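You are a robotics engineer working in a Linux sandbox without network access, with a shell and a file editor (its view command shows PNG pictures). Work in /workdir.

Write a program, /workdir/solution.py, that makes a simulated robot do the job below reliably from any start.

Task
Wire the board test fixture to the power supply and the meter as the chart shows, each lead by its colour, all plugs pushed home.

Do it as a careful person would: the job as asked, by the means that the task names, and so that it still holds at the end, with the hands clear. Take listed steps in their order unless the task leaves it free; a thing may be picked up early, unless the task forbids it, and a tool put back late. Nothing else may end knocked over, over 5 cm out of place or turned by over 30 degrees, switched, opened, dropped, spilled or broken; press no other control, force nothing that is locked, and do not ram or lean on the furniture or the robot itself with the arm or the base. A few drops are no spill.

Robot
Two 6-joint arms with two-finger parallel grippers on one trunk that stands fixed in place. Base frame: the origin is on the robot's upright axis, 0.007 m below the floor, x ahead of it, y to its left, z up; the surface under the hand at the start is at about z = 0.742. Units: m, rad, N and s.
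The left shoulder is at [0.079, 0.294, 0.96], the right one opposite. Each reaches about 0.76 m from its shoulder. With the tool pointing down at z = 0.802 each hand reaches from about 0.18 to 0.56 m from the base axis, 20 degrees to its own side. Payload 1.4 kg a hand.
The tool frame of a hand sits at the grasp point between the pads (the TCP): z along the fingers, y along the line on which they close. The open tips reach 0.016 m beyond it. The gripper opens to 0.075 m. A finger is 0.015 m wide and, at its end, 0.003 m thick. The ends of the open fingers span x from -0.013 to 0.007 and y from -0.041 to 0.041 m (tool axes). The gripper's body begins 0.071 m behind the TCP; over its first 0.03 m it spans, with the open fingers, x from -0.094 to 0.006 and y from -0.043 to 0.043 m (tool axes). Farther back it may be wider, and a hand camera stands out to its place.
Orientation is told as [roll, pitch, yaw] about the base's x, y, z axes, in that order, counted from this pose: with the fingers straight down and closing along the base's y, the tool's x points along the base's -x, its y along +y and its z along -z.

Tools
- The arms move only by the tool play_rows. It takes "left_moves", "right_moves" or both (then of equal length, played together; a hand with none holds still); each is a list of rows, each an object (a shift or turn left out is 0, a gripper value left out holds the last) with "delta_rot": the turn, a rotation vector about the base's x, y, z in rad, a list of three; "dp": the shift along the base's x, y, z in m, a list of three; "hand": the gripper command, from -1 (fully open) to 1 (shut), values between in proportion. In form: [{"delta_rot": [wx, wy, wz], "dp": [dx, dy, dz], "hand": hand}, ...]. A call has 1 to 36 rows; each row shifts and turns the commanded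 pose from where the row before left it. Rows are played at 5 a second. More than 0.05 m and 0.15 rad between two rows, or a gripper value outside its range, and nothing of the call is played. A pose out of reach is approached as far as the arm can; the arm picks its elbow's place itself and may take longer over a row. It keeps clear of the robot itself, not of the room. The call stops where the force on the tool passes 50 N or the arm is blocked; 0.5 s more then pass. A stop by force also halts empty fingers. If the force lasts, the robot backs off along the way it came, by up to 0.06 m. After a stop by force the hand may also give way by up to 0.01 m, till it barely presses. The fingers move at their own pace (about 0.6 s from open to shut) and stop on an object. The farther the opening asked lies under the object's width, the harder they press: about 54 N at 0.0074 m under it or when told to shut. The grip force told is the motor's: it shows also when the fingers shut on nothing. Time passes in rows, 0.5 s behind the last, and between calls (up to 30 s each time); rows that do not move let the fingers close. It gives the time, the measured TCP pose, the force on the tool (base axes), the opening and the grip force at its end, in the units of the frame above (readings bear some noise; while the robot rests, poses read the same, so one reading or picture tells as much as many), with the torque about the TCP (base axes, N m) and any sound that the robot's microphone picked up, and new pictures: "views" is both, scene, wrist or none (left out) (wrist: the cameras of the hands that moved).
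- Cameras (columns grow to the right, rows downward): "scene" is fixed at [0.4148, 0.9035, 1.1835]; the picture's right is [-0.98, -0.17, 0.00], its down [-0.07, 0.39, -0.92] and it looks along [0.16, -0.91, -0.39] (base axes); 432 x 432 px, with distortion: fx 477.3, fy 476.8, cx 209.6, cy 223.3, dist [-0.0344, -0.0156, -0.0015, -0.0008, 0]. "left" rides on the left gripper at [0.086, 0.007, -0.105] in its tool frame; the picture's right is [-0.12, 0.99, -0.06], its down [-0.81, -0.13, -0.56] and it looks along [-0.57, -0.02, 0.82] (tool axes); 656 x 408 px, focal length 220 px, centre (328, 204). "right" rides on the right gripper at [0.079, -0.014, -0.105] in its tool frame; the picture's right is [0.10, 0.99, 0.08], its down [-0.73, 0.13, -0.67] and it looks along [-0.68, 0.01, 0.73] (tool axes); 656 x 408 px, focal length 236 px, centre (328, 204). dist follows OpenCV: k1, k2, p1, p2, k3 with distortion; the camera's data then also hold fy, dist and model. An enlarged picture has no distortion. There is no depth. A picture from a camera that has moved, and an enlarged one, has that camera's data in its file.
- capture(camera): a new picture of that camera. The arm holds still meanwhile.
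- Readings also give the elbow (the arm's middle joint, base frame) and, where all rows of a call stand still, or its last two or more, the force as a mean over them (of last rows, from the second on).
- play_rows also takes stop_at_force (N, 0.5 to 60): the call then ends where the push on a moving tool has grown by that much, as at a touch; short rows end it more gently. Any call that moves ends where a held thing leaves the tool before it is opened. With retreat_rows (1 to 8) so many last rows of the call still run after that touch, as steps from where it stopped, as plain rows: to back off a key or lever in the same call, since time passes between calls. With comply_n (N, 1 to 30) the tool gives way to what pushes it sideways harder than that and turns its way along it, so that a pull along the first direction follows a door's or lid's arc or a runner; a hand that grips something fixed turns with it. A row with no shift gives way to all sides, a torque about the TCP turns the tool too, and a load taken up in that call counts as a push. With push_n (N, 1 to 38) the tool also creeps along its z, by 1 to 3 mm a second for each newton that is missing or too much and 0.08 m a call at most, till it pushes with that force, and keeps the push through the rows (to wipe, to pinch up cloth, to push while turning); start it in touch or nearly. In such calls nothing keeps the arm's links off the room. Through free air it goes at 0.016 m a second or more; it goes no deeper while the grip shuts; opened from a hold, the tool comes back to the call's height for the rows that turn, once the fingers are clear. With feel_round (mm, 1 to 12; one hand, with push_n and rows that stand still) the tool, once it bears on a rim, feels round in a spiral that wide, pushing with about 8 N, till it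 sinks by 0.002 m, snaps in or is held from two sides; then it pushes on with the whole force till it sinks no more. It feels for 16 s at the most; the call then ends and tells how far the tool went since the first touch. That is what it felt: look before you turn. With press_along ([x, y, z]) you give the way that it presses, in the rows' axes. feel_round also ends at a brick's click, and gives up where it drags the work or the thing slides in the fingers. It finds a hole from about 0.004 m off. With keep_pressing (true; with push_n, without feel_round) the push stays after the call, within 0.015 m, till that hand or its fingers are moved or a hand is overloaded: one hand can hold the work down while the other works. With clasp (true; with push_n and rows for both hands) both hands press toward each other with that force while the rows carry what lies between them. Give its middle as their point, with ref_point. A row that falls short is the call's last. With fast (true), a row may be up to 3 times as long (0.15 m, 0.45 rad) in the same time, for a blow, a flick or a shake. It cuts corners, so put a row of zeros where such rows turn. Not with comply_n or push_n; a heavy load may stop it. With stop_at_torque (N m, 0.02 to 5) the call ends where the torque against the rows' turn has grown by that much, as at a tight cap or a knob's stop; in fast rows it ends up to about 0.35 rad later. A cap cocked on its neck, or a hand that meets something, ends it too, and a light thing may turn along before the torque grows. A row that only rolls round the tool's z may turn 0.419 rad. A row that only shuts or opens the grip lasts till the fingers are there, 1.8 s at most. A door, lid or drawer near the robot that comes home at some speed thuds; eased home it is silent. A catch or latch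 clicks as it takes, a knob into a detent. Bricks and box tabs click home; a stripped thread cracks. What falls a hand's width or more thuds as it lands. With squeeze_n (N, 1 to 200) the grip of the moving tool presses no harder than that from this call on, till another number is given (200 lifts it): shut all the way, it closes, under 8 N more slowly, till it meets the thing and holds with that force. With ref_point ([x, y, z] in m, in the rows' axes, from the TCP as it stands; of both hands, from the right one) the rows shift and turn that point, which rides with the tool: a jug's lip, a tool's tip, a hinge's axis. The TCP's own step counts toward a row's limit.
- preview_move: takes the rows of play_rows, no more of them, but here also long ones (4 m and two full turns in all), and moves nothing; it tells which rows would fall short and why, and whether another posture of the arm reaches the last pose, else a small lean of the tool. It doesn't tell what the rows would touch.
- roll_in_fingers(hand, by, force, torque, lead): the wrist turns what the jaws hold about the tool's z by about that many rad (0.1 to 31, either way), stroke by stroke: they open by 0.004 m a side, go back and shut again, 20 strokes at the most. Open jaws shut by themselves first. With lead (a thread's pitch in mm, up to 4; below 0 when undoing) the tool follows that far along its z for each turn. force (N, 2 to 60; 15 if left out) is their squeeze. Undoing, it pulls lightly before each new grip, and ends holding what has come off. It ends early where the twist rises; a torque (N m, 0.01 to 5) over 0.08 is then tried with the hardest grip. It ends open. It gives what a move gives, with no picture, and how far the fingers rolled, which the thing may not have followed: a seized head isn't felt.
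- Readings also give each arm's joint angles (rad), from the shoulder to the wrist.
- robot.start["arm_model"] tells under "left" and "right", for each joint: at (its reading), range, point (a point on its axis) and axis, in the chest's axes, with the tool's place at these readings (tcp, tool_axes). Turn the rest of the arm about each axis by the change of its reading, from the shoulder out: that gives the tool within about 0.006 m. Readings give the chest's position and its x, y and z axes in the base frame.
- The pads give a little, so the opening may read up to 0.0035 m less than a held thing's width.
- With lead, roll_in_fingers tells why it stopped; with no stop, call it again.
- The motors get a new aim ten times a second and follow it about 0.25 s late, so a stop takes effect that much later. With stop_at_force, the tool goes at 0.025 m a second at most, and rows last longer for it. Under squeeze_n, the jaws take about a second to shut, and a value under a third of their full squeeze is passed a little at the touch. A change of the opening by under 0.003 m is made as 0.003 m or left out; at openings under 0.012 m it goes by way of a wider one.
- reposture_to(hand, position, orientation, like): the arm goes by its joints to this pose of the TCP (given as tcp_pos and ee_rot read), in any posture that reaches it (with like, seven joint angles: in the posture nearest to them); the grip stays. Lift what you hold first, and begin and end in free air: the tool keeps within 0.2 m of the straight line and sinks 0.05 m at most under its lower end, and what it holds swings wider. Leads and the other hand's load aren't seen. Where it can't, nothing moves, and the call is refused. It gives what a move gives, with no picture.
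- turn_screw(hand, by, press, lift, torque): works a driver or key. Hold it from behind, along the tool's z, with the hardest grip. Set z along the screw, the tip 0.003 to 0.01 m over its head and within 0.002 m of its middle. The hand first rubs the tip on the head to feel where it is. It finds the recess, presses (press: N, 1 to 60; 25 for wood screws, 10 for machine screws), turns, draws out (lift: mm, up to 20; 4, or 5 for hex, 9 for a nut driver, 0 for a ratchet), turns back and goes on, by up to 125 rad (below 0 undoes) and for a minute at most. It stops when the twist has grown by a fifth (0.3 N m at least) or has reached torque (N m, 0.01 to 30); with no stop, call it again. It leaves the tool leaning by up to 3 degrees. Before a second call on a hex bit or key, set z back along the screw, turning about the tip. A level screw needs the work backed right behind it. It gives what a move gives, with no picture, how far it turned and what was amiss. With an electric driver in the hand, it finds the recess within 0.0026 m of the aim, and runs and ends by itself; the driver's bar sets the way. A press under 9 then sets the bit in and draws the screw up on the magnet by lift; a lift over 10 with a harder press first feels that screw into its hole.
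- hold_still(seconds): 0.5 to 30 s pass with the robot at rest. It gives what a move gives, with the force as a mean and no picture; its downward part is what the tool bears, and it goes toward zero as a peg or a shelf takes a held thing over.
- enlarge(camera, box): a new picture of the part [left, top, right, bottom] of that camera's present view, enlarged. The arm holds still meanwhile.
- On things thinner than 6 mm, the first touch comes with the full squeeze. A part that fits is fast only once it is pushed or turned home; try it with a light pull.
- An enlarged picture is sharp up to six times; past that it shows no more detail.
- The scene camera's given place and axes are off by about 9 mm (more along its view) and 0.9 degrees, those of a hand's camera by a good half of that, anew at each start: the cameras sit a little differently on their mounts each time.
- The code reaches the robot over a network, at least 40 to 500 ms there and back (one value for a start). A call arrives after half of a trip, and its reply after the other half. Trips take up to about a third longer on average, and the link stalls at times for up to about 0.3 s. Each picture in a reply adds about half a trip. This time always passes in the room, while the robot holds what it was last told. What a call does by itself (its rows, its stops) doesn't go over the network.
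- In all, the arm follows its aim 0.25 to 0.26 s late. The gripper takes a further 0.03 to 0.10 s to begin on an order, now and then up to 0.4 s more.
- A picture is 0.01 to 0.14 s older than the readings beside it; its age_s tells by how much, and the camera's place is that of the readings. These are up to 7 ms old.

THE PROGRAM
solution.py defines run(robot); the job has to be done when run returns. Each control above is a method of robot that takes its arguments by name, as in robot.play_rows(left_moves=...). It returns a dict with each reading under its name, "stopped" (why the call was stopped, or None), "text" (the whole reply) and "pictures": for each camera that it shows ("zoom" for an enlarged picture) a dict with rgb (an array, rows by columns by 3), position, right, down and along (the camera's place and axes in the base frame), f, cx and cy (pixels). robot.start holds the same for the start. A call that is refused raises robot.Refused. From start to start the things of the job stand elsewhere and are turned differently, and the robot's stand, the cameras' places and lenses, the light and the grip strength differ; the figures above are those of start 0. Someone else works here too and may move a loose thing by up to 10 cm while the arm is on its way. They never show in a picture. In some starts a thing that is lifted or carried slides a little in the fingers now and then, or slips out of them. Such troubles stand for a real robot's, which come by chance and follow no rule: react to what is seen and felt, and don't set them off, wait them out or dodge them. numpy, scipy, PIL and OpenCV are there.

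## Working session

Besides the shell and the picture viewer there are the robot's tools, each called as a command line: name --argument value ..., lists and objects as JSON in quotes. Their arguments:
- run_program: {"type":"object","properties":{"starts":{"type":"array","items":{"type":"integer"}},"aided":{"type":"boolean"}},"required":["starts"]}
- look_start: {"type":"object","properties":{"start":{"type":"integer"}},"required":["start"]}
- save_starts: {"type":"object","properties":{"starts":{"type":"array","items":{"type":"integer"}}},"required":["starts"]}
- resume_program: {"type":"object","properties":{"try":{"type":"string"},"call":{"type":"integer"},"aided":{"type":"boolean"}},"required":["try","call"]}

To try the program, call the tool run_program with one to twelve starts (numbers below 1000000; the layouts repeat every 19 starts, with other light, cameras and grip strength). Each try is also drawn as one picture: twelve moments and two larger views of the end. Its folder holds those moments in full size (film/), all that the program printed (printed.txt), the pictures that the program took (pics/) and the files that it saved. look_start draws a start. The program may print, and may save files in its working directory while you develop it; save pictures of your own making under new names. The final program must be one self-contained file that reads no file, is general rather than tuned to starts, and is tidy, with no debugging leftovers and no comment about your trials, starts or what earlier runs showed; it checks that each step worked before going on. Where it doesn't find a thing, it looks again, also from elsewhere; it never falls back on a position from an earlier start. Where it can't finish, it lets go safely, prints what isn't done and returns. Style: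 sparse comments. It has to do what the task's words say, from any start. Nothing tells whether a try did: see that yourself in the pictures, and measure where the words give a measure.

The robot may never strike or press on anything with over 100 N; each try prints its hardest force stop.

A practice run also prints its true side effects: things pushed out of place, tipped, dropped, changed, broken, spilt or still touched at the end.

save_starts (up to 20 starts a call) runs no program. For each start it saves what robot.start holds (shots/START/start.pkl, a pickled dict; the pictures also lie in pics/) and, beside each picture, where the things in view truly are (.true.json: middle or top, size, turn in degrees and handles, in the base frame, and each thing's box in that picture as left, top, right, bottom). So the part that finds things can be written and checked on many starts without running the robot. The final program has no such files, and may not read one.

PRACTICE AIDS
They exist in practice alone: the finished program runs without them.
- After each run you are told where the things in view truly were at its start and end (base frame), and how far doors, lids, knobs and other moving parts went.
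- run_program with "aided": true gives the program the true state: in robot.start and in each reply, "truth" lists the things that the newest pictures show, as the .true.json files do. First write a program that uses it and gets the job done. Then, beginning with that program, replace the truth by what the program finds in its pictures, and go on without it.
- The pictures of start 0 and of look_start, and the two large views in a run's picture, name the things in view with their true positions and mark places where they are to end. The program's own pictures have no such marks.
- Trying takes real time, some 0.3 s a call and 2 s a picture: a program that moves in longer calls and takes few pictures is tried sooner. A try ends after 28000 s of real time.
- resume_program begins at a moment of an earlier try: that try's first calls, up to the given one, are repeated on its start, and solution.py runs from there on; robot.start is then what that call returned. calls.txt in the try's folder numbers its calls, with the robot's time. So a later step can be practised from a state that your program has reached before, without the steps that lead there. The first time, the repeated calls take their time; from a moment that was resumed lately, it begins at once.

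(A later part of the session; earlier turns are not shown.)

```bash
cd /workdir; cat src/00_head.py src/10_geom.py src/40_arm.py src/60_rig.py
```

```text
"""Wire the board test fixture to the power supply and the meter."""
import base64
import contextlib
import itertools
import re
import zlib

import cv2
import numpy as np
from scipy.linalg import block_diag
from scipy.optimize import least_squares, linear_sum_assignment, minimize
from scipy.spatial.transform import Rotation

MM = 0.001
DEG = np.pi / 180
UP = np.array([0.0, 0.0, 1.0])
DOWN = np.diag([-1.0, 1.0, -1.0])
# ---------------------------------------------------------------- geometry

def length(v):
    return np.linalg.norm(v, axis=-1)


def unit(v):
    return np.asarray(v, float) / (length(v)[..., None] + 1e-12)


def turn(v):
    return cv2.Rodrigues(np.array(v, float))[0]


def turns(axis, angles):
    """Rotation matrices about one base axis."""
    c, s = np.cos(angles), np.sin(angles)
    R = np.zeros(np.shape(angles) + (3, 3))
    i, j = (axis + 1) % 3, (axis + 2) % 3
    R[..., axis, axis], R[..., i, i], R[..., j, j], R[..., i, j], R[..., j, i] = 1, c, c, -s, s
    return R


def rx(angles):
    return turns(0, angles)


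def ry(angles):
    return turns(1, angles)


def rz(angles):
    return turns(2, angles)


def attitude(yaw, tilt, lean=0.0):
    """The tool's axes, counted from straight down; a tilt above zero lowers the camera."""
    return rz(yaw) @ ry(-tilt) @ rx(lean) @ DOWN


def wrap(a):
    return (a + np.pi) % (2 * np.pi) - np.pi


def heading(v):
    return np.arctan2(v[..., 1], v[..., 0])


def pose(R=np.eye(3), p=(0, 0, 0)):
    T = np.zeros(np.broadcast_shapes(np.shape(R)[:-2], np.shape(p)[:-1]) + (4, 4))
    T[..., :3, :3], T[..., :3, 3], T[..., 3, 3] = R, p, 1
    return T


def inverse(T):
    R = np.swapaxes(T[..., :3, :3], -1, -2)
    return pose(R, -(R @ T[..., :3, 3:])[..., 0])


def apply(T, points):
    points = np.asarray(points, float)
    origin = T[..., None, :3, 3] if points.ndim > 1 else T[..., :3, 3]
    return points @ np.swapaxes(T[..., :3, :3], -1, -2) + origin


def shifted(T, d):
    return pose(T[..., :3, :3], T[..., :3, 3] + d)


def nudged(T, d):
    """T shifted by d[:3] and turned by d[3:] about its own origin, in the outer axes."""
    return pose(turn(d[3:6]) @ T[:3, :3], T[:3, 3] + d[:3])


def gap(A, B):
    """The nudge that takes A to B."""
    return np.r_[B[:3, 3] - A[:3, 3], Rotation.from_matrix(B[:3, :3] @ A[:3, :3].T).as_rotvec()]
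# ---------------------------------------------------------------- arms

UPPER_ARM, FOREARM, WRIST, ELBOW_BEND = 0.264, 0.25227, 0.074, 0.2403
WRIST_TO_TCP = np.array([0.044, 0.0, 0.1663])
STIFFNESS = np.array([80, 80, 80, 10, 10, 10])
# What may be wrong with the readings: joint zeros, sag under gravity, camera mount, shoulder mount.
ERROR_MEAN = np.r_[0, 0, 5, 25, 0, 0, 0.8, 0, 12, 14, [0] * 6, 10, 0, 0, 0, -15, 0] * 1e-3
ERROR_SPREAD = np.r_[15, 15, 15, 35, 35, 35, 1, 2, 4, 4, 4, 4, 4, 6, 6, 6, 12, 12, 10, 15, 15, 8] * 1e-3


class Arm:
    """One arm's kinematics: as its motors tell it, and as calibrated by its camera."""

    def __init__(self, side, start):
        self.side = side
        self.sign = 1 if side == "right" else -1
        model = start["arm_model"][side]
        self.limits = np.delete(model["range"], 2, axis=0)
        self.limits[0, 1] = 1.17  # farther in, the upper arm meets the trunk
        self.shoulder = np.r_[model["point"][0][:2], round(start["chest position"][2], 3)]
        self.errors = ERROR_MEAN.copy()
        self.update(start)
        self.aim, self.rest = self.read, self.q
        self.plug = self.hold = self.end = self.tips = None
        self.lens = View(start["pictures"][side])
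        self.mount = inverse(self.read) @ self.lens.read

    def update(self, reply):
        R = Rotation.from_euler("xyz", reply[self.side + "_ee_rot"]).as_matrix() @ DOWN
        self.read = pose(R, reply[self.side + "_tcp_pos"])
        self.q = self.joints(self.read)
        self.opening = reply[self.side + "_gripper_width"]
        self.force = np.array(reply.get(self.side + "_mean force", reply[self.side + "_wrist_force"]))

    def chain(self, q):
        """Shoulder, elbow, wrist joint and wrist centre, and the tool's pose, for any array of postures."""
        q = np.moveaxis(np.asarray(q, float), -1, 0)
        pitches = np.stack([q[1], q[1] + q[2] - ELBOW_BEND, q[1] + q[2] + q[3]], axis=-1)
        out = turns(2, self.sign * q[0])
        links = np.sin(pitches)[..., None] * out[..., None, :, 0] + np.cos(pitches)[..., None] * UP
        links = np.concatenate([0.02 * out[..., None, :, 0], links * [[UPPER_ARM], [FOREARM], [WRIST]]], axis=-2)
        points = self.shoulder + np.cumsum(links, axis=-2)
        T = np.zeros(q.shape[1:] + (4, 4))
        T[..., :3, :3] = (out @ turns(1, pitches[..., 2]) @ turns(0, self.sign * (q[4] - np.pi / 2))
                          @ turns(2, self.sign * q[5]))
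        T[..., :3, 3] = points[..., 3, :] + T[..., :3, :3] @ WRIST_TO_TCP
        T[..., 3, 3] = 1
        return points, T

    def joints(self, T):
        """The posture for any array of poses as read; NaN where out of reach."""
        w = T[..., :3, 3] - T[..., :3, :3] @ WRIST_TO_TCP - self.shoulder
        swing = np.arctan2(w[..., 1], w[..., 0])
        M = turns(2, -swing) @ T[..., :3, :3]
        pitch = np.arctan2(M[..., 0, 2], M[..., 2, 2]) % (2 * np.pi)
        r = np.hypot(w[..., 0], w[..., 1]) - 0.02 - WRIST * np.sin(pitch)
        z = w[..., 2] - WRIST * np.cos(pitch)
        k = (r * r + z * z - UPPER_ARM ** 2 - FOREARM ** 2) / (2 * UPPER_ARM * FOREARM)
        bend = np.arccos(np.where(abs(k) < 1, k, np.nan))
        lift = np.arctan2(r, z) - np.arctan2(FOREARM * np.sin(bend), UPPER_ARM + FOREARM * k)
        return np.stack([self.sign * swing, lift, bend + ELBOW_BEND, pitch - lift - bend - ELBOW_BEND,
                         np.pi / 2 - self.sign * np.arcsin(np.clip(M[..., 1, 2], -1, 1)),
                         self.sign * np.arctan2(M[..., 1, 0], M[..., 1, 1])], axis=-1)

    def ease(self, q):
        """How far postures are from a joint's limit or a stretched elbow, in rad."""
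        room = np.minimum(q - self.limits[:, 0], self.limits[:, 1] - q).min(axis=-1)
        return np.nan_to_num(np.minimum(room, q[..., 2] - ELBOW_BEND - 0.3), nan=-1)

    @staticmethod
    def loads(q):
        """The torques of the arm's weight on its second to fifth joint."""
        pitch, side = q[..., 1] + q[..., 2] + q[..., 3], q[..., 4] - np.pi / 2
        wrist = (0.94 + 0.62 * np.cos(side)) * np.sin(pitch)
        elbow = wrist + 5.4 * np.sin(q[..., 1] + q[..., 2] - ELBOW_BEND)
        return np.stack([elbow + 8.8 * np.sin(q[..., 1]), elbow, wrist, 0.62 * np.sin(side) * np.cos(pitch)], axis=-1)

    def trembling(self, path, sizes=1.0):
        """A path that swings to and fro by so many times the span within which the joints stick."""
        shoulder, elbow = abs(self.loads(path[-1])[:2])
        span = np.array([5.5, 5 + max(shoulder, 7), -5 - 1.3 * max(elbow, 4), 8, -5.5, 8]) * 1e-3
        return path + np.outer(sizes * (-1) ** np.arange(len(path), 0, -1), span)

    def true_tool(self, q, errors=None):
        e = self.errors if errors is None else errors
        sag = e[6:10] * self.loads(np.asarray(q))
        q = q + e[:6]
        q[..., 1:5] += sag
        middle = np.array([0.3, 0.0, 0.8])
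        return nudged(pose(p=middle), e[16:22]) @ pose(p=-middle) @ self.chain(q)[1]

    def true_mount(self, errors=None):
        return nudged(self.mount, (self.errors if errors is None else errors)[10:16])

    def true_camera(self, q, errors=None):
        return self.true_tool(q, errors) @ self.true_mount(errors)

    def find_tips(self, views):
        """Note the pixel between the fingertips, which stay dark in all of the camera's pictures."""
        mount, size, reach = self.true_mount(), np.array([56, 24]), 12
        expected = self.lens.project(TIPS, mount)
        corner, model = np.int32(expected) - [28, 8], np.ones(8 * size[::-1], np.float32)
        finger = np.array([(x, y + IDLE / 2, z) for z, back, thick in FINGER[-2:] for x in (back, TIPS[0]) for y in (0, thick)])
        for side in (-1, 1):
            outline = (self.lens.project(finger * [1, side, 1], mount) - corner + 0.5) * 8
            cv2.fillConvexPoly(model, cv2.convexHull(np.int32(outline)), 0)
        image = np.float32(np.log(np.percentile([view.grey for view in views], 75, axis=0) + 40))
        (x0, y0), (x1, y1) = corner - reach, corner + size + reach
        score, at = summit(cv2.matchTemplate(image[y0:y1, x0:x1], cv2.resize(model, size, interpolation=cv2.INTER_AREA),
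                                             cv2.TM_CCOEFF_NORMED))
        self.tips = expected + at - reach if score > 0.8 else None

    def solve(self, T):
        """The postures that truly put the tool at these poses."""
        read = T
        for _ in range(4):
            read = read @ np.linalg.inv(self.true_tool(np.nan_to_num(self.joints(read)))) @ T
        q = self.joints(read)
        miss = abs(self.true_tool(np.nan_to_num(q)) - T).max(axis=(-1, -2))
        return np.where(miss[..., None] < 0.002, q, np.nan)

    @property
    def tool(self):
        return self.true_tool(self.q)

    @property
    def load(self):
        return carried(self.hold, self.plug.balls) if self.plug else np.zeros((0, 4))

    def hand(self, opening, fine=False):
        """Balls that fill the hand, in the tool's frame: camera, stalk, palm and fingers."""
        camera = apply(self.mount, [0, 0, -0.02])
        finger = FINGER_BALLS[fine] + [0, opening / 2, 0, 0]
        stalk = strung(camera, np.array([-0.044, 0, camera[2]]), (0.2, 0.35, 0.5, 0.65), 6 * MM)
        return np.vstack([np.r_[camera, 19 * MM], stalk, PALM, finger, finger * [1, -1, 1, 1]])

    def links(self, q):
        """Balls that fill the upper arm, the forearm and the wrist."""
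        shoulder, elbow, wrist, centre = np.moveaxis(self.chain(q)[0], -2, 0)
        motor = centre + np.cross(rz(self.sign * q[..., 0])[..., 1], unit(wrist - centre))
        return np.concatenate([strung(shoulder, elbow, (0.45, 0.63, 0.81, 1.0), 0.045),
                               strung(elbow, wrist, (0.2, 0.4, 0.6, 0.8, 1.0), 0.042),
                               strung(centre, motor, (0.045, 0.07), 0.037)], axis=-2)

    def leeway(self, q):
        """How far the robot's controller, which goes by the motors, takes the hand to be from the body."""
        hand = self.hand(0.025)
        balls = carried(self.chain(q)[1], np.vstack([hand, strung(hand[0, :3], PALM[13, :3], (0.3, 0.6), 9 * MM)]))
        return (BODY.distance(balls[..., :3]) - np.maximum(balls[..., 3] * 0.75 + 15 * MM, balls[..., 3] + 8 * MM)).min(axis=-1)

    def winding(self, q, point):
        """How far the joints' aims must lead a posture for a point of the tool to press down with one newton."""
        heights = apply(self.chain(q + np.eye(7, 6) * 1e-4)[1], point)[:, 2]
        return (heights[6] - heights[:6]) / 1e-4 / STIFFNESS

    def balls(self, q=None, opening=None, fine=False):
        q = self.q if q is None else q
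        hand = self.hand(self.opening if opening is None else opening, fine)
        return np.concatenate([carried(self.true_tool(q), hand), self.links(q)], axis=-2)
# ---------------------------------------------------------------- the robot

ROOM = 18 * MM


class Trouble(Exception):
    """A step did not work."""


class Snag(Trouble):
    """A lead has caught on something."""


class Rig:
    """Moves and pictures, with the commanded poses kept track of."""

    def __init__(self, robot):
        self.robot = robot
        self.arms = [Arm(side, robot.start) for side in ("left", "right")]
        self.space = Space(0.85)
        self.bench = Bench(self.arms, self.space)
        self.reply = robot.start
        self.random = np.random.default_rng(0)

    def other(self, arm):
        return self.arms[arm is self.arms[0]]

    def obstacles(self, arm):
        return np.vstack([self.other(arm).balls(), self.bench.loops()])

    def call(self, control, **arguments):
        try:
            return getattr(self.robot, control)(**arguments)
        except self.robot.Refused as refusal:
            raise Trouble(f"{control} was refused: {refusal}") from None

    def play(self, arm, path, grip=None):
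        """Run an arm through a list of postures."""
        self.heard, aims = "", [arm.aim]
        for T in arm.chain(np.array(path))[1]:
            last, step = aims[-1], gap(aims[-1], T)
            count = int(max(length(step[:3]) / 0.049, length(step[3:]) / 0.149)) + 1
            aims += [nudged(last, step * (i + 1) / count) for i in range(count)]
        steps = np.round([gap(a, b) for a, b in zip(aims, aims[1:])], 7)
        for first in range(0, len(steps), 36):
            rows = [{"dp": step[:3].tolist(), "delta_rot": step[3:].tolist()} for step in steps[first:first + 36]]
            if grip is not None:
                rows[0]["hand"] = float(np.clip(1 - 2 * grip / 0.075, -1, 1))
            self.reply = self.call("play_rows", **{arm.side + "_moves": rows})
            for each in self.arms:
                each.update(self.reply)
            self.heard += " ".join(re.findall(r"^heard.*", self.reply["text"], re.MULTILINE))
            short = re.search(r"\(row (\d+):.*short by ([\d.]+) m", self.reply["text"])
            if self.reply["stopped"]:
                arm.aim = arm.read
                raise Trouble(f"the {arm.side} arm was stopped")
            if short:
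                i = first + int(short[1]) - 1
                arm.aim = nudged(aims[i], steps[i] * max(0, 1 - (float(short[2]) + MM) / (length(steps[i, :3]) + MM)))
                raise Trouble(f"the {arm.side} arm fell short")
            arm.aim = aims[first + len(rows)]

    def steps(self, arm, postures, pace=1.0):
        """Rows through the postures from the commanded one, eased in and out."""
        knots = np.array([arm.joints(arm.aim)] + list(postures))
        if not np.isfinite(knots).all():
            raise Trouble(f"out of the {arm.side} arm's reach")
        fine = np.vstack([np.linspace(a, b, 12, endpoint=False) for a, b in zip(knots, knots[1:])] + [knots[-1:]])
        T = arm.chain(fine)[1]
        shift = length(np.diff(T[:, :3, 3], axis=0))
        twist = np.linalg.norm(np.diff(T[:, :3, :3], axis=0), axis=(1, 2)) / np.sqrt(2)
        swing = abs(np.diff(fine, axis=0)).max(axis=1)
        way = np.r_[0, np.cumsum(np.max([shift / 0.042, twist / 0.135, swing / 0.2], axis=0) / pace + 1e-9)]
        count = int(np.ceil(way[-1])) + (way[-1] > 0.5)
        speeds = np.ones(count)
        speeds[[0, -1]] = 0.5
        marks = np.cumsum(speeds) / speeds.sum() * way[-1]
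        return list(np.array([np.interp(marks, way, joint) for joint in fine.T]).T)

    def grip(self, arm, opening):
        self.play(arm, [arm.joints(arm.aim)] * 3, opening)

    def room(self, arm, q, opening=None, load=None, others=None):
        """How far postures keep an arm and its load from the surroundings, from itself and from other balls."""
        balls = arm.balls(q, opening)
        room = np.minimum(apart(balls[..., :1, :], balls[..., -11:-2, :]) + 9 * MM, arm.leeway(q) + 12 * MM)
        if load is not None:
            balls = np.concatenate([balls, carried(arm.true_tool(q), load)], axis=-2)
        room = np.minimum(room, self.space.clearance(balls))
        return room if others is None else np.minimum(room, apart(balls, others))

    def fits(self, arm, q, opening):
        """Whether a posture leaves the fingertips just free and the rest of the arm some room."""
        balls = arm.balls(q, opening, fine=True)
        balls[:, 3] += np.clip(0.15 * (length(balls[:, :3] - arm.true_tool(q)[:3, 3]) - 0.03), -1.5 * MM, 7 * MM)
        return self.space.clearance(balls) > 0 and apart(balls[:1], balls[-11:-2]) > -12 * MM and arm.leeway(q) > 5 * MM

    def route(self, arm, goal, careful=True):
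        """Postures that lead clear of everything to the goal, or None. A careful route also spares the leads."""
        start, other = arm.joints(arm.aim), self.other(arm)
        others = np.vstack([other.balls(), carried(other.tool, other.load)])
        ends = np.array([start, goal])

        def margins(q):
            hand = carried(arm.true_tool(q), np.vstack([arm.hand(arm.opening), arm.load]))
            return np.c_[self.room(arm, q, None, arm.load, others), ROOM + careful * apart(hand, self.bench.loops())]

        tight = margins(ends)

        def clear(q):
            need = np.minimum((tight + 0.08 * length(q[:, None] - ends)[..., None]).min(axis=1), ROOM) - 2 * MM
            good = (arm.ease(q) > min(0.04, arm.ease(ends).min() - 0.001)) & (margins(q) > need).all(axis=1)
            if arm.plug and (careful or arm.plug.mate.home):
                slack = arm.plug.slack(arm.true_tool(np.vstack([ends, q])) @ arm.hold)
                good &= slack[2:] > min(0, slack[:2].min()) - 0.01
            return good

        def free(a, b):
            return clear(np.linspace(a, b, int(4 + 22 * abs(a - b).max()))).all()

        def cost(*knots):
            tcp = arm.chain(np.vstack([np.linspace(a, b, 6) for a, b in zip(knots, knots[1:])]))[1][:, :3, 3]
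            return length(np.diff(tcp, axis=0)).sum() + 0.1 * length(np.diff(knots, axis=0)).sum()

        if free(start, goal):
            return [goal]
        outward, inward = [start], [goal]
        for spread in (0.12, 0.2, 0.3, 0.45, 0.6, 0.3, 0.45, 0.6):
            shares = np.clip(self.random.uniform(-0.2, 1.2, (50, 1)), 0, 1)
            vias = start + shares * (goal - start) + self.random.normal(0, spread, (50, 6))
            for via in sorted(vias[clear(vias)], key=lambda via: cost(start, via, goal)):
                first, second = free(start, via), free(via, goal)
                if first and second:
                    return [via, goal]
                outward += [via] * int(first)
                inward += [via] * int(second)
            pairs = itertools.product(outward[-20:], inward[-20:])
            for a, b in sorted(pairs, key=lambda pair: cost(start, *pair, goal))[:200:5]:
                if free(a, b):
                    return [a, b, goal]
        return None

    def travel(self, arm, goal, grip=None, way=None):
        for tries_left in (2, 1, 0):
            way = way or (np.isfinite(goal).all() and (self.route(arm, goal) or self.route(arm, goal, careful=False)))
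            if not way:
                raise Trouble(f"no clear way for the {arm.side} arm")
            try:
                return self.tow(arm, way) if arm.plug else self.play(arm, self.steps(arm, way), grip)
            except Trouble as trouble:
                if self.reply["stopped"] or not tries_left or isinstance(trouble, Snag):
                    raise
                way = None

    def hindered(self, arm):
        """Whether something holds a hand back, more than the joints' friction does."""
        if length((arm.aim - arm.read)[:3, 2]) < 0.03:
            return False
        self.play(arm, arm.trembling([arm.joints(arm.aim)] * 5, np.array([1.3, 1.2, 1, 0.8, 0])))
        say("hindered", gap(arm.aim, arm.read))
        return length((arm.aim - arm.read)[:3, 2]) > 0.026

    def tow(self, arm, way):
        """Carry a lead a little at a time, and go back if it drags at something."""
        rows = np.array([arm.joints(arm.aim)] + self.steps(arm, way, 0.7))
        gone = np.r_[0, np.cumsum(length(np.diff(arm.chain(rows)[1][:, :3, 3], axis=0)))]
        for leg in np.split(np.arange(1, len(rows)), np.flatnonzero(np.diff(gone[1:] // 0.045)) + 1):
            self.play(arm, rows[leg])
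            if self.hindered(arm) and gone[leg[-1]] > 0.045:
                self.play(arm, rows[(gone > gone[leg[-1]] - 0.075) & (gone <= gone[leg[-1]])][::-1])
                raise Snag("the lead has caught on something")

    def line(self, arm, T, pace):
        """Rows that take the tool straight to a pose."""
        start = arm.true_tool(arm.joints(arm.aim))
        path = arm.solve(np.array([nudged(start, gap(start, T) * share) for share in (0.25, 0.5, 0.75, 1)]))
        if arm.ease(path).min() < 0.02:
            raise Trouble(f"out of the {arm.side} arm's reach")
        return self.steps(arm, path, pace)

    def glide(self, arm, T, shake=1.3, pace=0.15, grip=None):
        """Go straight to a pose, trembling so that the joints' friction does not hold the arm off its way."""
        rows = self.line(arm, T, pace)
        sizes = np.r_[np.ones(len(rows)), np.linspace(shake, 0.8, int(3.5 * shake)), 0]
        rows += rows[-1:] * (len(sizes) - len(rows))
        self.play(arm, arm.trembling(rows, sizes), grip)
        if shake >= 2:
            arm.aim = nudged(arm.aim, 0.7 * gap(arm.aim, arm.read))

    def settle(self, arm, T, point, tolerance, rounds):
        """Glide to a pose until a point of the tool is there. Returns the offset that makes up for a lead's pull."""
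        offset = np.zeros(3)
        for i in range(rounds):
            self.glide(arm, shifted(T, offset))
            miss = apply(T, point) - apply(arm.tool, point)
            if length(miss * [1, 1, 0.4]) < (1 + 0.18 * i) * tolerance or i == rounds - 1:
                return offset
            offset = np.clip(offset + 0.6 * miss, -8 * MM, 8 * MM)

    def withdraw(self, arm, distance=0.05):
        """Draw a hand up and back, as far as there is room."""
        tool = arm.tool
        ways = np.array([UP, unit(UP - tool[:3, 2]), -tool[:3, 2]])
        poses = shifted(tool, np.vstack([ways * distance * share for share in (1, 0.6, 0.3)]))
        q = arm.solve(poses)
        others = self.other(arm).balls()
        need = min(self.room(arm, arm.q, others=others), 8 * MM)
        good = (arm.ease(q) > 0.03) & (self.room(arm, np.nan_to_num(q), others=others) > need)
        if good.any():
            self.glide(arm, poses[np.argmax(good)], 0, 0.25)

    def make_way(self, arm, balls, margin=0.04):
        """Take an arm out of the way of these balls, unless it is already."""
        if apart(arm.balls(), balls) > margin:
            return
        swing, reach, rise, tilt = np.array(list(itertools.product(
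            np.arange(-1.0, 1.01, 0.25), (0.19, 0.24), (-0.01, 0.05, 0.12), (0.0, 0.6)))).T
        q = arm.joints(pose(attitude(swing, tilt), arm.shoulder + rz(swing)[..., 0] * (reach + 0.12 * tilt)[:, None]
                            + np.outer(rise + 0.1 * tilt, UP)))
        q = q[arm.ease(q) > 0.1]
        q = q[self.room(arm, q, others=self.obstacles(arm)) > ROOM]
        if len(q):
            gain = np.minimum(apart(arm.balls(q), balls), margin + 0.04) - 0.01 * length(q - arm.q)
            self.travel(arm, q[np.argmax(gain)])

    def face(self, arm, points, distance, liking, share=1.0):
        """Go where the camera sees that share of the points; liking rates directions to the eye and postures."""
        points = np.reshape(points, (-1, 3))
        target, count, draw = points.mean(axis=0), 12000, self.random.uniform
        R = attitude(heading(target - arm.shoulder) + draw(-2.3, 2.3, count), draw(-0.6, 1.4, count), draw(-0.9, 0.9, count))
        pixels = np.c_[draw((0.3, 0.2), (0.7, 0.45), (count, 2)) * arm.lens.size, np.ones(count)]
        mount, opening = arm.true_mount(), arm.opening if arm.plug else IDLE
        offsets = apply(mount, unit(pixels @ np.linalg.inv(arm.lens.K).T) * draw(*distance, (count, 1)))
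        q = arm.joints(pose(R, target - (R @ offsets[..., None])[..., 0]))
        q = q[arm.ease(q) > 0.1]
        cameras = arm.true_tool(q) @ mount
        x = apply(inverse(cameras), points) @ arm.lens.K.T
        uv = x[..., :2] / np.maximum(x[..., 2:], 1e-4)
        framed = ((uv > 6) & (uv < arm.lens.size - 6)).all(axis=2)
        columns, rows = np.moveaxis(np.int32(uv * framed[..., None]), -1, 0)
        arm.lens.T, arm.lens.balls = mount, arm.hand(opening, fine=True)
        framed = (framed * arm.lens.unhidden()[rows, columns]).mean(axis=1) >= share
        q, eyes = q[framed], cameras[framed, :3, 3]
        stretch = np.maximum(arm.chain(q)[0][:, 2, 0] - 0.5, 0)
        order = np.argsort(0.03 * length(q - arm.q) + 20 * stretch - liking(unit(eyes - target), q))[:600]
        others, tries = self.obstacles(arm), 4
        for batch in np.array_split(order, len(order) // 40 + 1):
            for i in batch[self.room(arm, q[batch], others=others) > ROOM + 5 * MM] if len(batch) else ():
                balls = np.vstack([arm.links(q[i]), self.other(arm).balls(fine=True)])
                if (screened(eyes[i], points, balls) | self.space.hides(eyes[i], points)).mean() <= 1 - share:
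                    way = self.route(arm, q[i])
                    if way:
                        self.travel(arm, q[i], None if arm.plug else IDLE, way)
                        return True
                    tries -= 1
                    if not tries:
                        return False
        return False

    def look(self, arm, at=None, zoom=1.0):
        """A picture from an arm's camera, enlarged about a point if one is given."""
        if at is None:
            picture = self.call("capture", camera=arm.side)["pictures"][arm.side]
        else:
            half = arm.lens.size / np.clip(zoom, 1.1, 6) / 2
            middle = np.clip(arm.lens.project(at, arm.true_camera(arm.q)), half, arm.lens.size - half)
            box = [int(round(edge)) for edge in np.r_[middle - half, middle + half]]
            picture = self.call("enlarge", camera=arm.side, box=box)["pictures"]["zoom"]
        view = View(picture)
        view.arm = arm
        view.q = arm.joints(view.read @ inverse(arm.mount))
        view.T = arm.true_camera(view.q)
        view.balls = np.vstack([arm.balls(view.q, fine=True), self.other(arm).balls(fine=True)])
        return view
```

```bash
cd /workdir; cat src/85_hands.py src/45_plug.py
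```

```text
# ---------------------------------------------------------------- picking up and handing over

def gripping(arm, plug, hold):
    return -2.8 * MM < arm.opening - span(plug, hold) < 0.8 * MM


def shift_between(A, B):
    """How far the plug's ends lie apart in two poses."""
    return length(apply(A, ENDS) - apply(B, ENDS)).max()


def refit(view, plug, T, spread, tool, trust=0.0):
    """A held plug's pose, allowing that it may have slid or swung between the fingers of that tool.

    One picture tells its distance poorly, so that may change only as much as it moves across the picture, plus the trust.
    """
    slides = [pose(p=slide * MM * UP) for slide in (0, -6, 6)]
    _, best, score = best_fit([view], [(plug, T @ slide, 0.04 * bool(i)) for i, slide in enumerate(slides)], spread)
    if score < 0.5:
        pivot = tool @ pose(p=0.01 * UP)
        guesses = [(plug, pivot @ pose(ry(swing)) @ inverse(pivot) @ T, 0.15 * abs(swing)) for swing in np.arange(-60, 61, 15) * DEG]
        guesses += [(plug, shifted(T, aside), 0.05) for aside in ring(3 * spread[:3].min(), 0)[::6] @ view.T[:3, :3].T]
        _, moved, _ = best_fit([view], guesses, 1.5 * spread)
        _, moved, better = best_fit([view], [(plug, moved @ slide, 0) for slide in slides], spread)
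        if better > max(score + 0.15, 0.5) + 0.15 * length(gap(T, moved)[3:]):
            best, score = moved, better
    ray, moves = unit(T[:3, 3] - view.eye), apply(best, ENDS) - apply(T, ENDS)
    farther, limit = (moves @ ray).mean(), 0.7 * length(np.cross(moves, ray)).mean() + trust
    return shifted(best, ray * (np.clip(farther, -limit, limit) - farther)) if score > 0.3 else T


def inspect(rig, arm):
    """See how the plug sits in the fingers."""
    if not gripping(arm, arm.plug, arm.hold):
        raise Trouble("the plug has slipped out of the fingers")
    T, closing = arm.tool @ arm.hold, abs(arm.hold[1, :3])
    T = refit(close_up(rig, arm, T), arm.plug, T, spreads(2.5 - 1.7 * closing, 1.2 + 5 * closing), arm.tool)
    arm.hold = inverse(arm.tool) @ T


def grasp(rig, plug, arm, end, hold, opening):
    def look_again(doubt):
        upright = abs(plug.T[2, :3])
        spread = spreads(doubt * (1 - 0.7 * upright), 1 + 2 * upright)
        views = [close_up(rig, arm, plug.T)]
        _, T, score = best_fit(views, [(plug, plug.T, 0)], spread)
        if score < 0.6:
            guesses = [(plug, shifted(plug.T, aside), 0.08) for aside in ring(3 * doubt * MM, 0)[::4]]
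            _, T, score = best_fit(views, guesses + [(plug, T, 0)], spread)
        if score > 0.4:
            plug.T = T
        elif not insistent:
            raise Trouble("the plug is not to be seen where it was")
        return plug.T @ inverse(hold)

    tool = plug.T @ inverse(hold)
    # A plug that has been found in the same place again is just hidden from this camera.
    insistent = any(length((tool - earlier)[:3, 3]) < 0.025 for earlier in plug.approaches)
    plug.approaches.append(tool)
    above = arm.solve(raised(tool, 0.04))
    rig.make_way(rig.other(arm), arm.balls(above))
    rig.travel(arm, above, opening)
    rig.glide(arm, raised(tool, 0.018), 2)
    tool = look_again(3)
    ground = apply(plug.T, plug.parts[0])[:, 2].min()
    # Touching the table with the fingertips gives the deepest grip, and the plug's true height.
    touch = fingertips(tool, opening)[:, 2].min() < ground + 1.5 * MM and ground < rig.bench.ground(plug.T[:3, 3]) + 3 * MM
    rig.glide(arm, shifted(tool, -2.5 * MM * touch * UP), pace=0.1)
    plug.T = shifted(plug.T, touch * np.clip((arm.tool - tool)[2, 3], -2 * MM, 2 * MM) * UP)
    tool = look_again(1.5)
    if length((tool - arm.tool)[:3, 3] @ tool[:3, :3] * [1, 0.5, 1]) > 1.3 * MM:
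        rig.settle(arm, shifted(tool, 2 * MM * touch * UP), 0.01 * UP, MM, 4)
        rig.glide(arm, shifted(tool, -MM * touch * UP), 0.6)
    rig.grip(arm, 0)
    say("grip", arm.opening)
    if not gripping(arm, plug, hold):
        raise Trouble("the fingers did not close on the plug")
    arm.plug, arm.hold, arm.end = plug, squared(hold), end


def lift_off(rig, arm):
    """Lift what has been grasped, unless it turns out to be fast to something."""
    tool = arm.tool
    rig.withdraw(arm)
    if rig.hindered(arm):
        arm.plug = None
        rig.glide(arm, tool)
        raise Trouble("the plug is not free")
    inspect(rig, arm)


def carry(rig, arm, point, places, costs):
    """Take a point of the held plug to the cheapest of the places that the hand can reach."""
    count, draw = len(places), rig.random.uniform
    R = attitude(heading(places - arm.shoulder) + draw(-2.4, 2.4, count), draw(-1.2, 1.5, count), draw(-1.2, 1.2, count))
    q = arm.joints(pose(R, places - R @ apply(arm.hold, point)))
    q = q[np.argsort(0.15 * length(q - arm.q) + costs)]
    q = q[arm.ease(q) > 0.12][:60]
    for goal in q[rig.room(arm, q) > ROOM + 5 * MM][:1] if len(q) else ():
        rig.make_way(rig.other(arm), np.vstack([arm.balls(goal), strung(*arm.chain(goal)[1][:3, 3] - [0 * UP, UP], (0.1, 0.2), 0.05)]))
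        rig.travel(arm, goal)


def hoist(rig, arm):
    """Lift a lead high over its other end, so that its cord can't catch on a corner."""
    plug = arm.plug
    anchor, here = plug.mate.T[:3, 3], (arm.tool @ arm.hold)[:3, 3]
    best = unit(UP - 0.6 * rig.bench.row()[:3, 1] + 0.4 * unit(here - anchor))
    ways = unit(best + rig.random.normal(0, 0.25, (3000, 3)))
    with contextlib.suppress(Trouble):
        try:
            carry(rig, arm, np.zeros(3), anchor + ways * (plug.tether - 0.025), -3 * ways @ best)
        except Snag:
            plug.tether = max(length(arm.tool[:3, 3] - anchor), min(plug.tether, rig.bench.stretch(plug)))


def clearing(rig, plug, socket):
    """A spot on the table within a lead's length of a socket, where a plug is easy to pick up."""
    bench, cells = rig.bench, open_cells(rig)
    reach = np.min([length((cells - arm.shoulder)[:, :2]) for arm in rig.arms], axis=0)
    cord = length(cells - socket)
    spare = [rig.space.distance(cells, floor=False) - 0.1, bench.inside(cells) - 0.15, cells[:, 0] - 0.32, 0.42 - reach,
             2 * (0.33 - cord), 0.4 * (cord - 0.22)]
    loose = {other.colour for other in bench.plugs if not other.standing} - {plug.colour}
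    strewn = np.reshape([point for colour in loose for point in bench.cords[colour]], (-1, 3))
    crowd = np.exp(-(length(cells[:, None] - strewn) / 0.04) ** 2).sum(axis=1)
    return cells[np.argmax(np.minimum(spare, 0).sum(axis=0) - 0.06 * crowd / (crowd + 3))]


def dangle(rig, arm):
    """Let a lead hang free, which untwists it and draws it out of the others, over a good spot for its loose end."""
    plug, socket = arm.plug, rig.bench.seat(arm.plug)[:3, 3]
    spot = clearing(rig, plug, socket)
    plug.mate.T, plug.tether = pose(plug.mate.T[:3, :3], spot), 2 * WHOLE_LEAD
    offsets = rig.random.normal(0, 0.015, (4000, 3)) * rig.random.uniform(0, 3, (4000, 1))
    try:
        for height, onward in ((WHOLE_LEAD, -0.015), (0.31, 0.03)):
            carry(rig, arm, -0.06 * UP, spot + height * UP + onward * unit(socket - spot) + offsets, 12 * length(offsets))
    except Trouble:
        say("dangle", 0)
    plug.tether = max(LEAD, rig.bench.stretch(plug))


def hand_over(rig, giver):
    """The other hand takes the plug by its free end."""
    taker, plug, end = rig.other(giver), giver.plug, OTHER_END[giver.end]
    for _ in range(3):
        cover = cover_of(giver) + COVER[end] - COVER[giver.end]
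        cover = min(cover, COVER[end]) if end == "front" else max(cover, COVER[end])
        plan, planned = abs(cover - COVER[end]) < 5 * MM and meeting(rig, giver, plug, giver.hold, end, cover, 9), giver.hold
        if not plan:
            raise Trouble("the other hand can't take the plug")
        _, offer, wait, hold = plan
        rig.make_way(taker, giver.balls(offer))
        rig.travel(giver, offer)
        rig.glide(giver, giver.true_tool(offer))
        rig.travel(taker, wait, span(plug, hold) + GAPE)
        inspect(rig, giver)
        if shift_between(planned, giver.hold) < 3 * MM:
            break
    T = giver.tool @ giver.hold
    with contextlib.suppress(Trouble):
        for back, shake, doubt in ((22 * MM, 2, 3), (0, 1.3, 1.5)):
            rig.glide(taker, T @ inverse(backed(hold, end, back)), shake)
            T = refit(close_up(rig, taker, T), plug, T, spreads(doubt, doubt), giver.tool, 0.2 * doubt * MM)
        if shift_between(taker.tool @ hold, T) > 1.2 * MM:
            rig.settle(taker, T @ inverse(hold), 0.01 * UP, 1.3 * MM, 5)
        if shift_between(taker.tool @ hold, T) < 5 * MM:
            rig.grip(taker, 0)
    say("take", taker.opening)
    taker.hold, taker.end = hold, end
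    keeper = taker if gripping(taker, plug, hold) else giver
    leaver = rig.other(keeper)
    keeper.plug, leaver.plug = plug, None
    rig.grip(leaver, span(plug, leaver.hold) + GAPE)
    with contextlib.suppress(Trouble):
        rig.glide(leaver, leaver.tool @ leaver.hold @ inverse(backed(leaver.hold, leaver.end, STANDOFF)), 0, 0.25)
    inspect(rig, keeper)


def lay_down(rig, arm, here):
    """Put what is held on a free part of the table near a point."""
    bench, plug, count, draw = rig.bench, arm.plug, 6000, rig.random.uniform
    places = np.c_[here[:2] + rig.random.normal(0, 0.14, (count, 2)), np.full(count, bench.z + 0.012)]
    tools = pose(attitude(heading(places - arm.shoulder) + draw(-1.5, 1.5, count), draw(-0.5, 0.7, count)), places)
    low = np.vstack([apply(arm.hold, np.vstack(plug.parts)[::5]), np.insert(PAD[-20:], 1, 0, axis=1)])
    tools[:, 2, 3] += bench.z + 2 * MM - apply(tools, low)[..., 2].min(axis=1)
    free = np.min([rig.space.distance(places, floor=False), bench.inside(places) - 0.03, places[:, 0] - 0.22], axis=0)
    for other in bench.plugs:
        if other is not plug:
            free = np.minimum(free, length(places - other.T[:3, 3]) + 0.02)
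    ease = arm.ease(arm.joints(tools))
    toward = ((tools @ arm.hold)[:, :3, 2] * unit(arm.shoulder - places)).sum(axis=1)
    costs = length(places - here) - 8 * np.minimum(free, 0.07) - 0.2 * np.minimum(ease, 0.4) - 0.05 * toward
    for i in np.argsort(costs):
        if free[i] > 0.02 and ease[i] > 0.12 and plug.slack(tools[i]) > 0.02:
            q = arm.solve(np.array([raised(tools[i], height) for height in (0, 0.04)]))
            if arm.ease(q).min() > 0.08 and rig.fits(arm, q[0], 0.03) and rig.room(arm, q[1], 0.03) > 0.01:
                rig.make_way(rig.other(arm), arm.balls(q[1]))
                rig.travel(arm, q[1])
                rig.glide(arm, tools[i])
                return


def cord_grips(rig, plug, spot):
    """Arms and poses for gripping the plug's cord where it lies free near a spot, the best first."""
    bench, cells, count, draw = rig.bench, open_cells(rig), 4000, rig.random.uniform
    cells = cells[(bench.inside(cells) > 0.04) & (cells[:, 0] > 0.2)]
    centre = cells[np.argmin(length(cells - spot))]
    points, bare, maps = colour_maps(bench, overlook(rig, cells, centre), centre, 0.25)
    own = maps.pop(plug.colour)
    scores, angles = matches(own * bare, CORD_SHAPE)
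    good = (scores > 0.3) & (scores >= cv2.dilate(scores, np.ones((3, 3))) - 0.1) & (blur(sum(maps.values()) * bare, 7) < 0.06)
    good &= length(points - plug.mate.T[:3, 3]) > 0.12 * plug.mate.standing
    if not good.any():
        return
    picks = rig.random.integers(good.sum(), size=count)
    places, yaws = points[good][picks], angles[good][picks] + np.pi * (np.arange(count) % 2)
    tools = pose(attitude(yaws + draw(-0.2, 0.2, count), draw(-0.7, 0.6, count), draw(-0.08, 0.08, count)), places)
    tips = fingertips(tools, 0)
    tools = shifted(tools, np.c_[(places - tips.mean(axis=1))[:, :2], bench.z - tips[..., 2].min(axis=1)])
    options = [(cost, i, arm) for arm in rig.arms for ease in [arm.ease(arm.joints(tools))] for i, cost in enumerate(
        10 * length(places - spot) - scores[good][picks] + 0.03 / np.clip(ease, 0.01, 0.4) + tools[:, 2, 2]) if ease[i] > 0.08]
    for _, i, arm in sorted(options, key=lambda option: option[0]):
        q = arm.solve(np.array([raised(tools[i], height) for height in (4 * MM, 0.05)]))
        if arm.ease(q).min() > 0.06 and rig.fits(arm, q[0], CORD_GAPE) and rig.room(arm, q[1], CORD_GAPE) > 6 * MM:
            yield arm, tools[i]


def haul(rig, plug, lost):
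    """Draw a plug into the open by its cord. A lost one is taken to be beyond where the cord was last to be seen."""
    bench, anchor, spot = rig.bench, plug.mate.T[:3, 3], plug.T[:3, 3]
    seen = sorted((p for p in bench.cords[plug.colour] if length(p - anchor) < 0.4), key=lambda p: length(p - anchor))
    if lost and seen:
        spot = seen[int(0.85 * len(seen))]
    arm, tool = next(cord_grips(rig, plug, spot), (None, None))
    if arm is None:
        raise Trouble("neither the plug nor its cord can be got at")
    above = arm.solve(raised(tool, 0.05))
    rig.make_way(rig.other(arm), arm.balls(above))
    rig.travel(arm, above, CORD_GAPE)
    rig.glide(arm, shifted(tool, -2.5 * MM * UP), 2)
    rig.grip(arm, 0)
    say("cord", arm.opening, arm.side, tool[:3, 3], spot)
    if arm.opening > 4 * MM:
        raise Trouble("the fingers did not close on the cord")
    arm.plug, arm.hold = plug, pose(ry(np.pi / 2), (0.01, 0, 0.01))
    plug.tether = length(tool[:3, 3] - anchor) + 0.02 if plug.mate.standing else WHOLE_LEAD
    rig.withdraw(arm)
    if lost:
        hoist(rig, arm)
        plug.tether -= 0.045
    goal = clearing(rig, plug, bench.seat(plug.mate)[:3, 3])
    lay_down(rig, arm, spot + unit(goal - spot) * (length(tool[:3, 3] - spot) + (0.3 if lost else 0.09)))
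    plug.T, arm.plug = pose(plug.T[:3, :3], spot + 0.09 * unit(arm.tool[:3, 3] - spot)), None


def let_go(rig):
    """Lay down what is held, open both hands and draw them back."""
    for arm in sorted(rig.arms, key=lambda arm: bool(arm.plug)):
        if arm.plug:
            if arm.opening > 2 * MM and not arm.plug.standing:
                with contextlib.suppress(Trouble):
                    lay_down(rig, arm, arm.tool[:3, 3])
            arm.plug.T, arm.plug = arm.tool @ arm.hold, None
        if rig.reply[arm.side + "_grip_force"] > 3:
            rig.grip(arm, max(arm.opening + 0.01, IDLE))
        with contextlib.suppress(Trouble):
            if rig.room(arm, arm.q, others=rig.obstacles(arm)) < 0.01:
                rig.withdraw(arm, 0.07)
# ---------------------------------------------------------------- plugs

# Thickness, width and length of the body and of the metal, in mm at scale 1.
PLUGS = {"banana": (10.4, 10.4, 26.5, 3.6, 3.6, 13.3), "USB": (8.75, 15.45, 26.8, 4.3, 11.4, 8.45),
         "CHARGE": (7.8, 12.6, 26.8, 2.6, 8.0, 6.1)}
# How far apart the ends of a lead may be held without a pull, and how far they are apart when it is straight.
LEAD, WHOLE_LEAD = 0.29, 0.5
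BULK = np.array(list(itertools.product((-0.3, 0, 0.3), (-0.3, 0, 0.3), np.linspace(-0.9, -0.1, 12))))
MIDDLE = -13 * MM * UP
ENDS = np.outer([-26 * MM, 5 * MM], UP)
# The passes of a fit: how far it looks in mm, and the scatter and the blur in mm of each round of tries.
SEARCH = ((9, ((1.3, 0.8), (1.0, 0.6), (0.6, 0.5), (0.3, 0.3))), (6, ((1.0, 0.4), (0.4, 0.4), (0.15, 0.2))), (2, ()), (2, ()))
ROUND = unit(np.array([d for d in itertools.product(range(-2, 3), repeat=3) if np.abs(d).max() == 2]))


def rounded(low, high, radius):
    corners = np.array(list(itertools.product(*zip(np.add(low, radius), np.subtract(high, radius)))))
    return (corners[:, None] + radius * ROUND).reshape(-1, 3)


def ring(radius, z):
    return rz(np.arange(24) * 15 * DEG)[..., 0] * radius + z * UP


class Plug:
    """One end of a lead. Its frame lies in the body's front face: z toward the tip, y along the width."""

    def __init__(self, colour, socket, scale):
        self.colour, self.socket = colour, socket
        self.kind = socket[1] if socket[1] in PLUGS else "banana"
        t, w, long, metal_t, metal_w, metal = np.array(PLUGS[self.kind]) * MM * scale
        self.size, self.metal = np.array([t, w, long]), metal
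        if self.kind == "banana":
            tip = np.vstack([ring(metal_w / 2, 0), ring(metal_w / 2, metal - 2 * MM), ring(metal_w / 5, metal)])
        else:
            tip = rounded((-metal_t / 2, -metal_w / 2, -MM), (metal_t / 2, metal_w / 2, metal), 0.8 * MM)
        self.parts = [rounded((-t / 2, -w / 2, -long), (t / 2, w / 2, 0), 1.8 * MM),
                      np.vstack([ring(3.25 * MM, -long), ring(2.35 * MM, -long * 1.32)]), tip]
        self.balls = np.array([(0, 0, z, w / 2) for z in np.linspace(-long - 5 * MM, metal - 4 * MM, 5)])
        self.T = self.mate = self.grips = None
        self.tether, self.approaches = LEAD, []
        self.seen = self.standing = self.home = False

    def __str__(self):
        return f"{self.colour} lead to {self.socket[0]} {self.socket[1]}"

    def slack(self, T):
        """How much farther than these poses the plug may go from the lead's other end."""
        return self.tether - length(T[..., :3, 3] - self.mate.T[:3, 3])

    def purity(self, view, T):
        """The share of the body that the view shows in one colour."""
        points = apply(T, BULK * self.size)
        colours = view.sample(view.project(points[view.sees(points)] if view.sees(points).any() else points)[None])[0]
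        d = colours - np.median(colours, axis=0)
        return np.mean((length(d - d.mean(axis=1, keepdims=True)) < 0.3) & (abs(d.mean(axis=1)) < 0.45))

    def outline(self, view, T):
        """Visible points of the outline in the plug's frame, their outward normals in the picture, and their parts."""
        points, normals, hulls = [], [], []
        for part in self.parts:
            uv = view.project(apply(T, part))
            order = cv2.convexHull(np.float32(uv), returnPoints=False)[:, 0]
            order = np.r_[order, order[0]]
            sides = np.diff(uv[order], axis=0)
            way = np.r_[0, np.cumsum(length(sides) + 1e-9)]
            marks = np.arange(0, way[-1], 0.6 * MM * view.f / length(T[:3, 3] - view.eye))[:300]
            outward = unit(sides[:, ::-1] * [1, -1])
            points.append(np.array([np.interp(marks, way, x) for x in part[order].T]).T)
            normals.append(outward[np.searchsorted(way, marks, "right") - 1])
            hulls.append((outward, (outward * uv[order[:-1]]).sum(axis=1)))
        parts = np.repeat(range(3), [len(p) for p in points])
        points, normals = np.vstack(points), np.vstack(normals)
        world = apply(T, points)
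        keep = view.shows(world, 3) & ~screened(view.eye, world, view.balls) & (points[:, 2] > self.parts[1][-1, 2] + 0.1 * MM)
        for i, (outward, offset) in enumerate(hulls):
            keep &= (parts == i) | ((view.project(world) @ outward.T - offset).max(axis=1) > 1.5)
        return points[keep], normals[keep], parts[keep]

    def edges(self, view, T, offsets):
        """For each point of the outline: how well the picture shows an edge at each offset, and how the point moves."""
        points, normals, parts = self.outline(view, T)
        if (parts < 2).sum() < 8:
            return np.zeros((0, len(offsets))), np.zeros((0, 8)), parts[:0]
        gain = view.f / ((T[:3, 3] - view.eye) @ view.T[:3, 2])
        uv = view.project(apply(T, points))
        span = max(1.2, 0.22 * MM * gain)
        inner, outer = (view.sample(uv[:, None] + normals[:, None] * (offsets * gain + d)[:, None]) for d in (-span, span))
        own = np.median(view.sample((uv - normals * 2.5 * MM * gain)[None, parts < 2])[0], axis=0)

        def unlike(a, b, shade):
            d = a - b
            mean = d.mean(axis=-1)
            return np.hypot(length(d - mean[..., None]), shade * mean)

        step = unlike(inner, outer, 0.7)
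        near, far = unlike(inner, own, 0.25), unlike(outer, own, 0.25)
        plastic = (np.maximum(far - near, 0) + 0.25 * step) / (1 + (near / 0.5) ** 2)
        strength = np.where(parts[:, None] < 2, plastic, 0.8 * step)
        crest = cv2.dilate(strength, np.ones((1, 2 * int(2 * span / gain / (offsets[1] - offsets[0])) + 1)))
        score = (strength / (crest + 1e-6)) ** 3 * crest ** 2 / (crest ** 2 + 0.07 ** 2)
        moves = [((view.project(apply(T @ nudged(pose(), d), points)) - uv) * normals).sum(axis=1) for d in np.eye(6) * 1e-5]
        return score, np.c_[np.transpose(moves) / (1e-5 * gain), normals], parts

    def fit(self, views, prior, spread, plays=None):
        """The pose that best explains the views, and the share of each part's outline that they show there.

        spread is how far the prior may be off, in the plug's axes; plays is how far each view may be off.
        """
        plays = np.repeat(plays or [0.05 * MM] * len(views), 2)
        spread = np.r_[spread, plays]
        random, z = np.random.default_rng(0), np.zeros(len(spread))
        pitch = 0.1 * MM
        for reach, rounds in SEARCH:
            reach = reach * MM + abs(z[6:] * plays).max() * 1.5
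            offsets = np.arange(-reach, reach, pitch)
            T = prior @ nudged(pose(), (z * spread)[:6])
            scores, moves, parts = zip(*(self.edges(view, T, offsets) for view in views))
            J = np.c_[np.vstack(moves)[:, :6], block_diag(*(m[:, 6:] for m in moves))] * spread
            score, parts = np.vstack(scores), np.concatenate(parts)
            if not len(parts):
                return prior, np.zeros(3)
            zero, rows = J[:, :6] @ z[:6], np.arange(len(J))

            def columns(z):
                return np.clip(np.int32((z @ J.T - zero + reach) / pitch + 0.5), 0, len(offsets) - 1)

            for scatter, width in rounds:
                wide = cv2.GaussianBlur(score, (0, 1), width * MM / pitch) * width / 0.25
                free = random.random((3000, len(z))) < np.linspace(0, 1, 3000)[:, None]
                tries = z + free * random.normal(0, scatter, free.shape)
                z = tries[np.argmax(wide[rows, columns(tries)].sum(axis=1) - 0.7 * (tries ** 2).sum(axis=1))]
            for width in (0.35 * MM, 0.25 * MM, 0.25 * MM):
                now = J @ z - zero
                best = np.argmax(score * (abs(offsets - now[:, None]) < 2 * width), axis=1)
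                weight = score[rows, best] / (1 + ((offsets[best] - now) / (0.6 * width)) ** 2) / (0.3 * MM) ** 2
                z = np.linalg.solve(J.T * weight @ J + np.eye(len(z)), J.T * weight @ (offsets[best] + zero))
        shown = cv2.dilate(score, np.ones((1, 5)))[rows, columns(z)]
        return prior @ nudged(pose(), (z * spread)[:6]), np.bincount(parts, shown, 3) / (np.bincount(parts, minlength=3) + 2)
```

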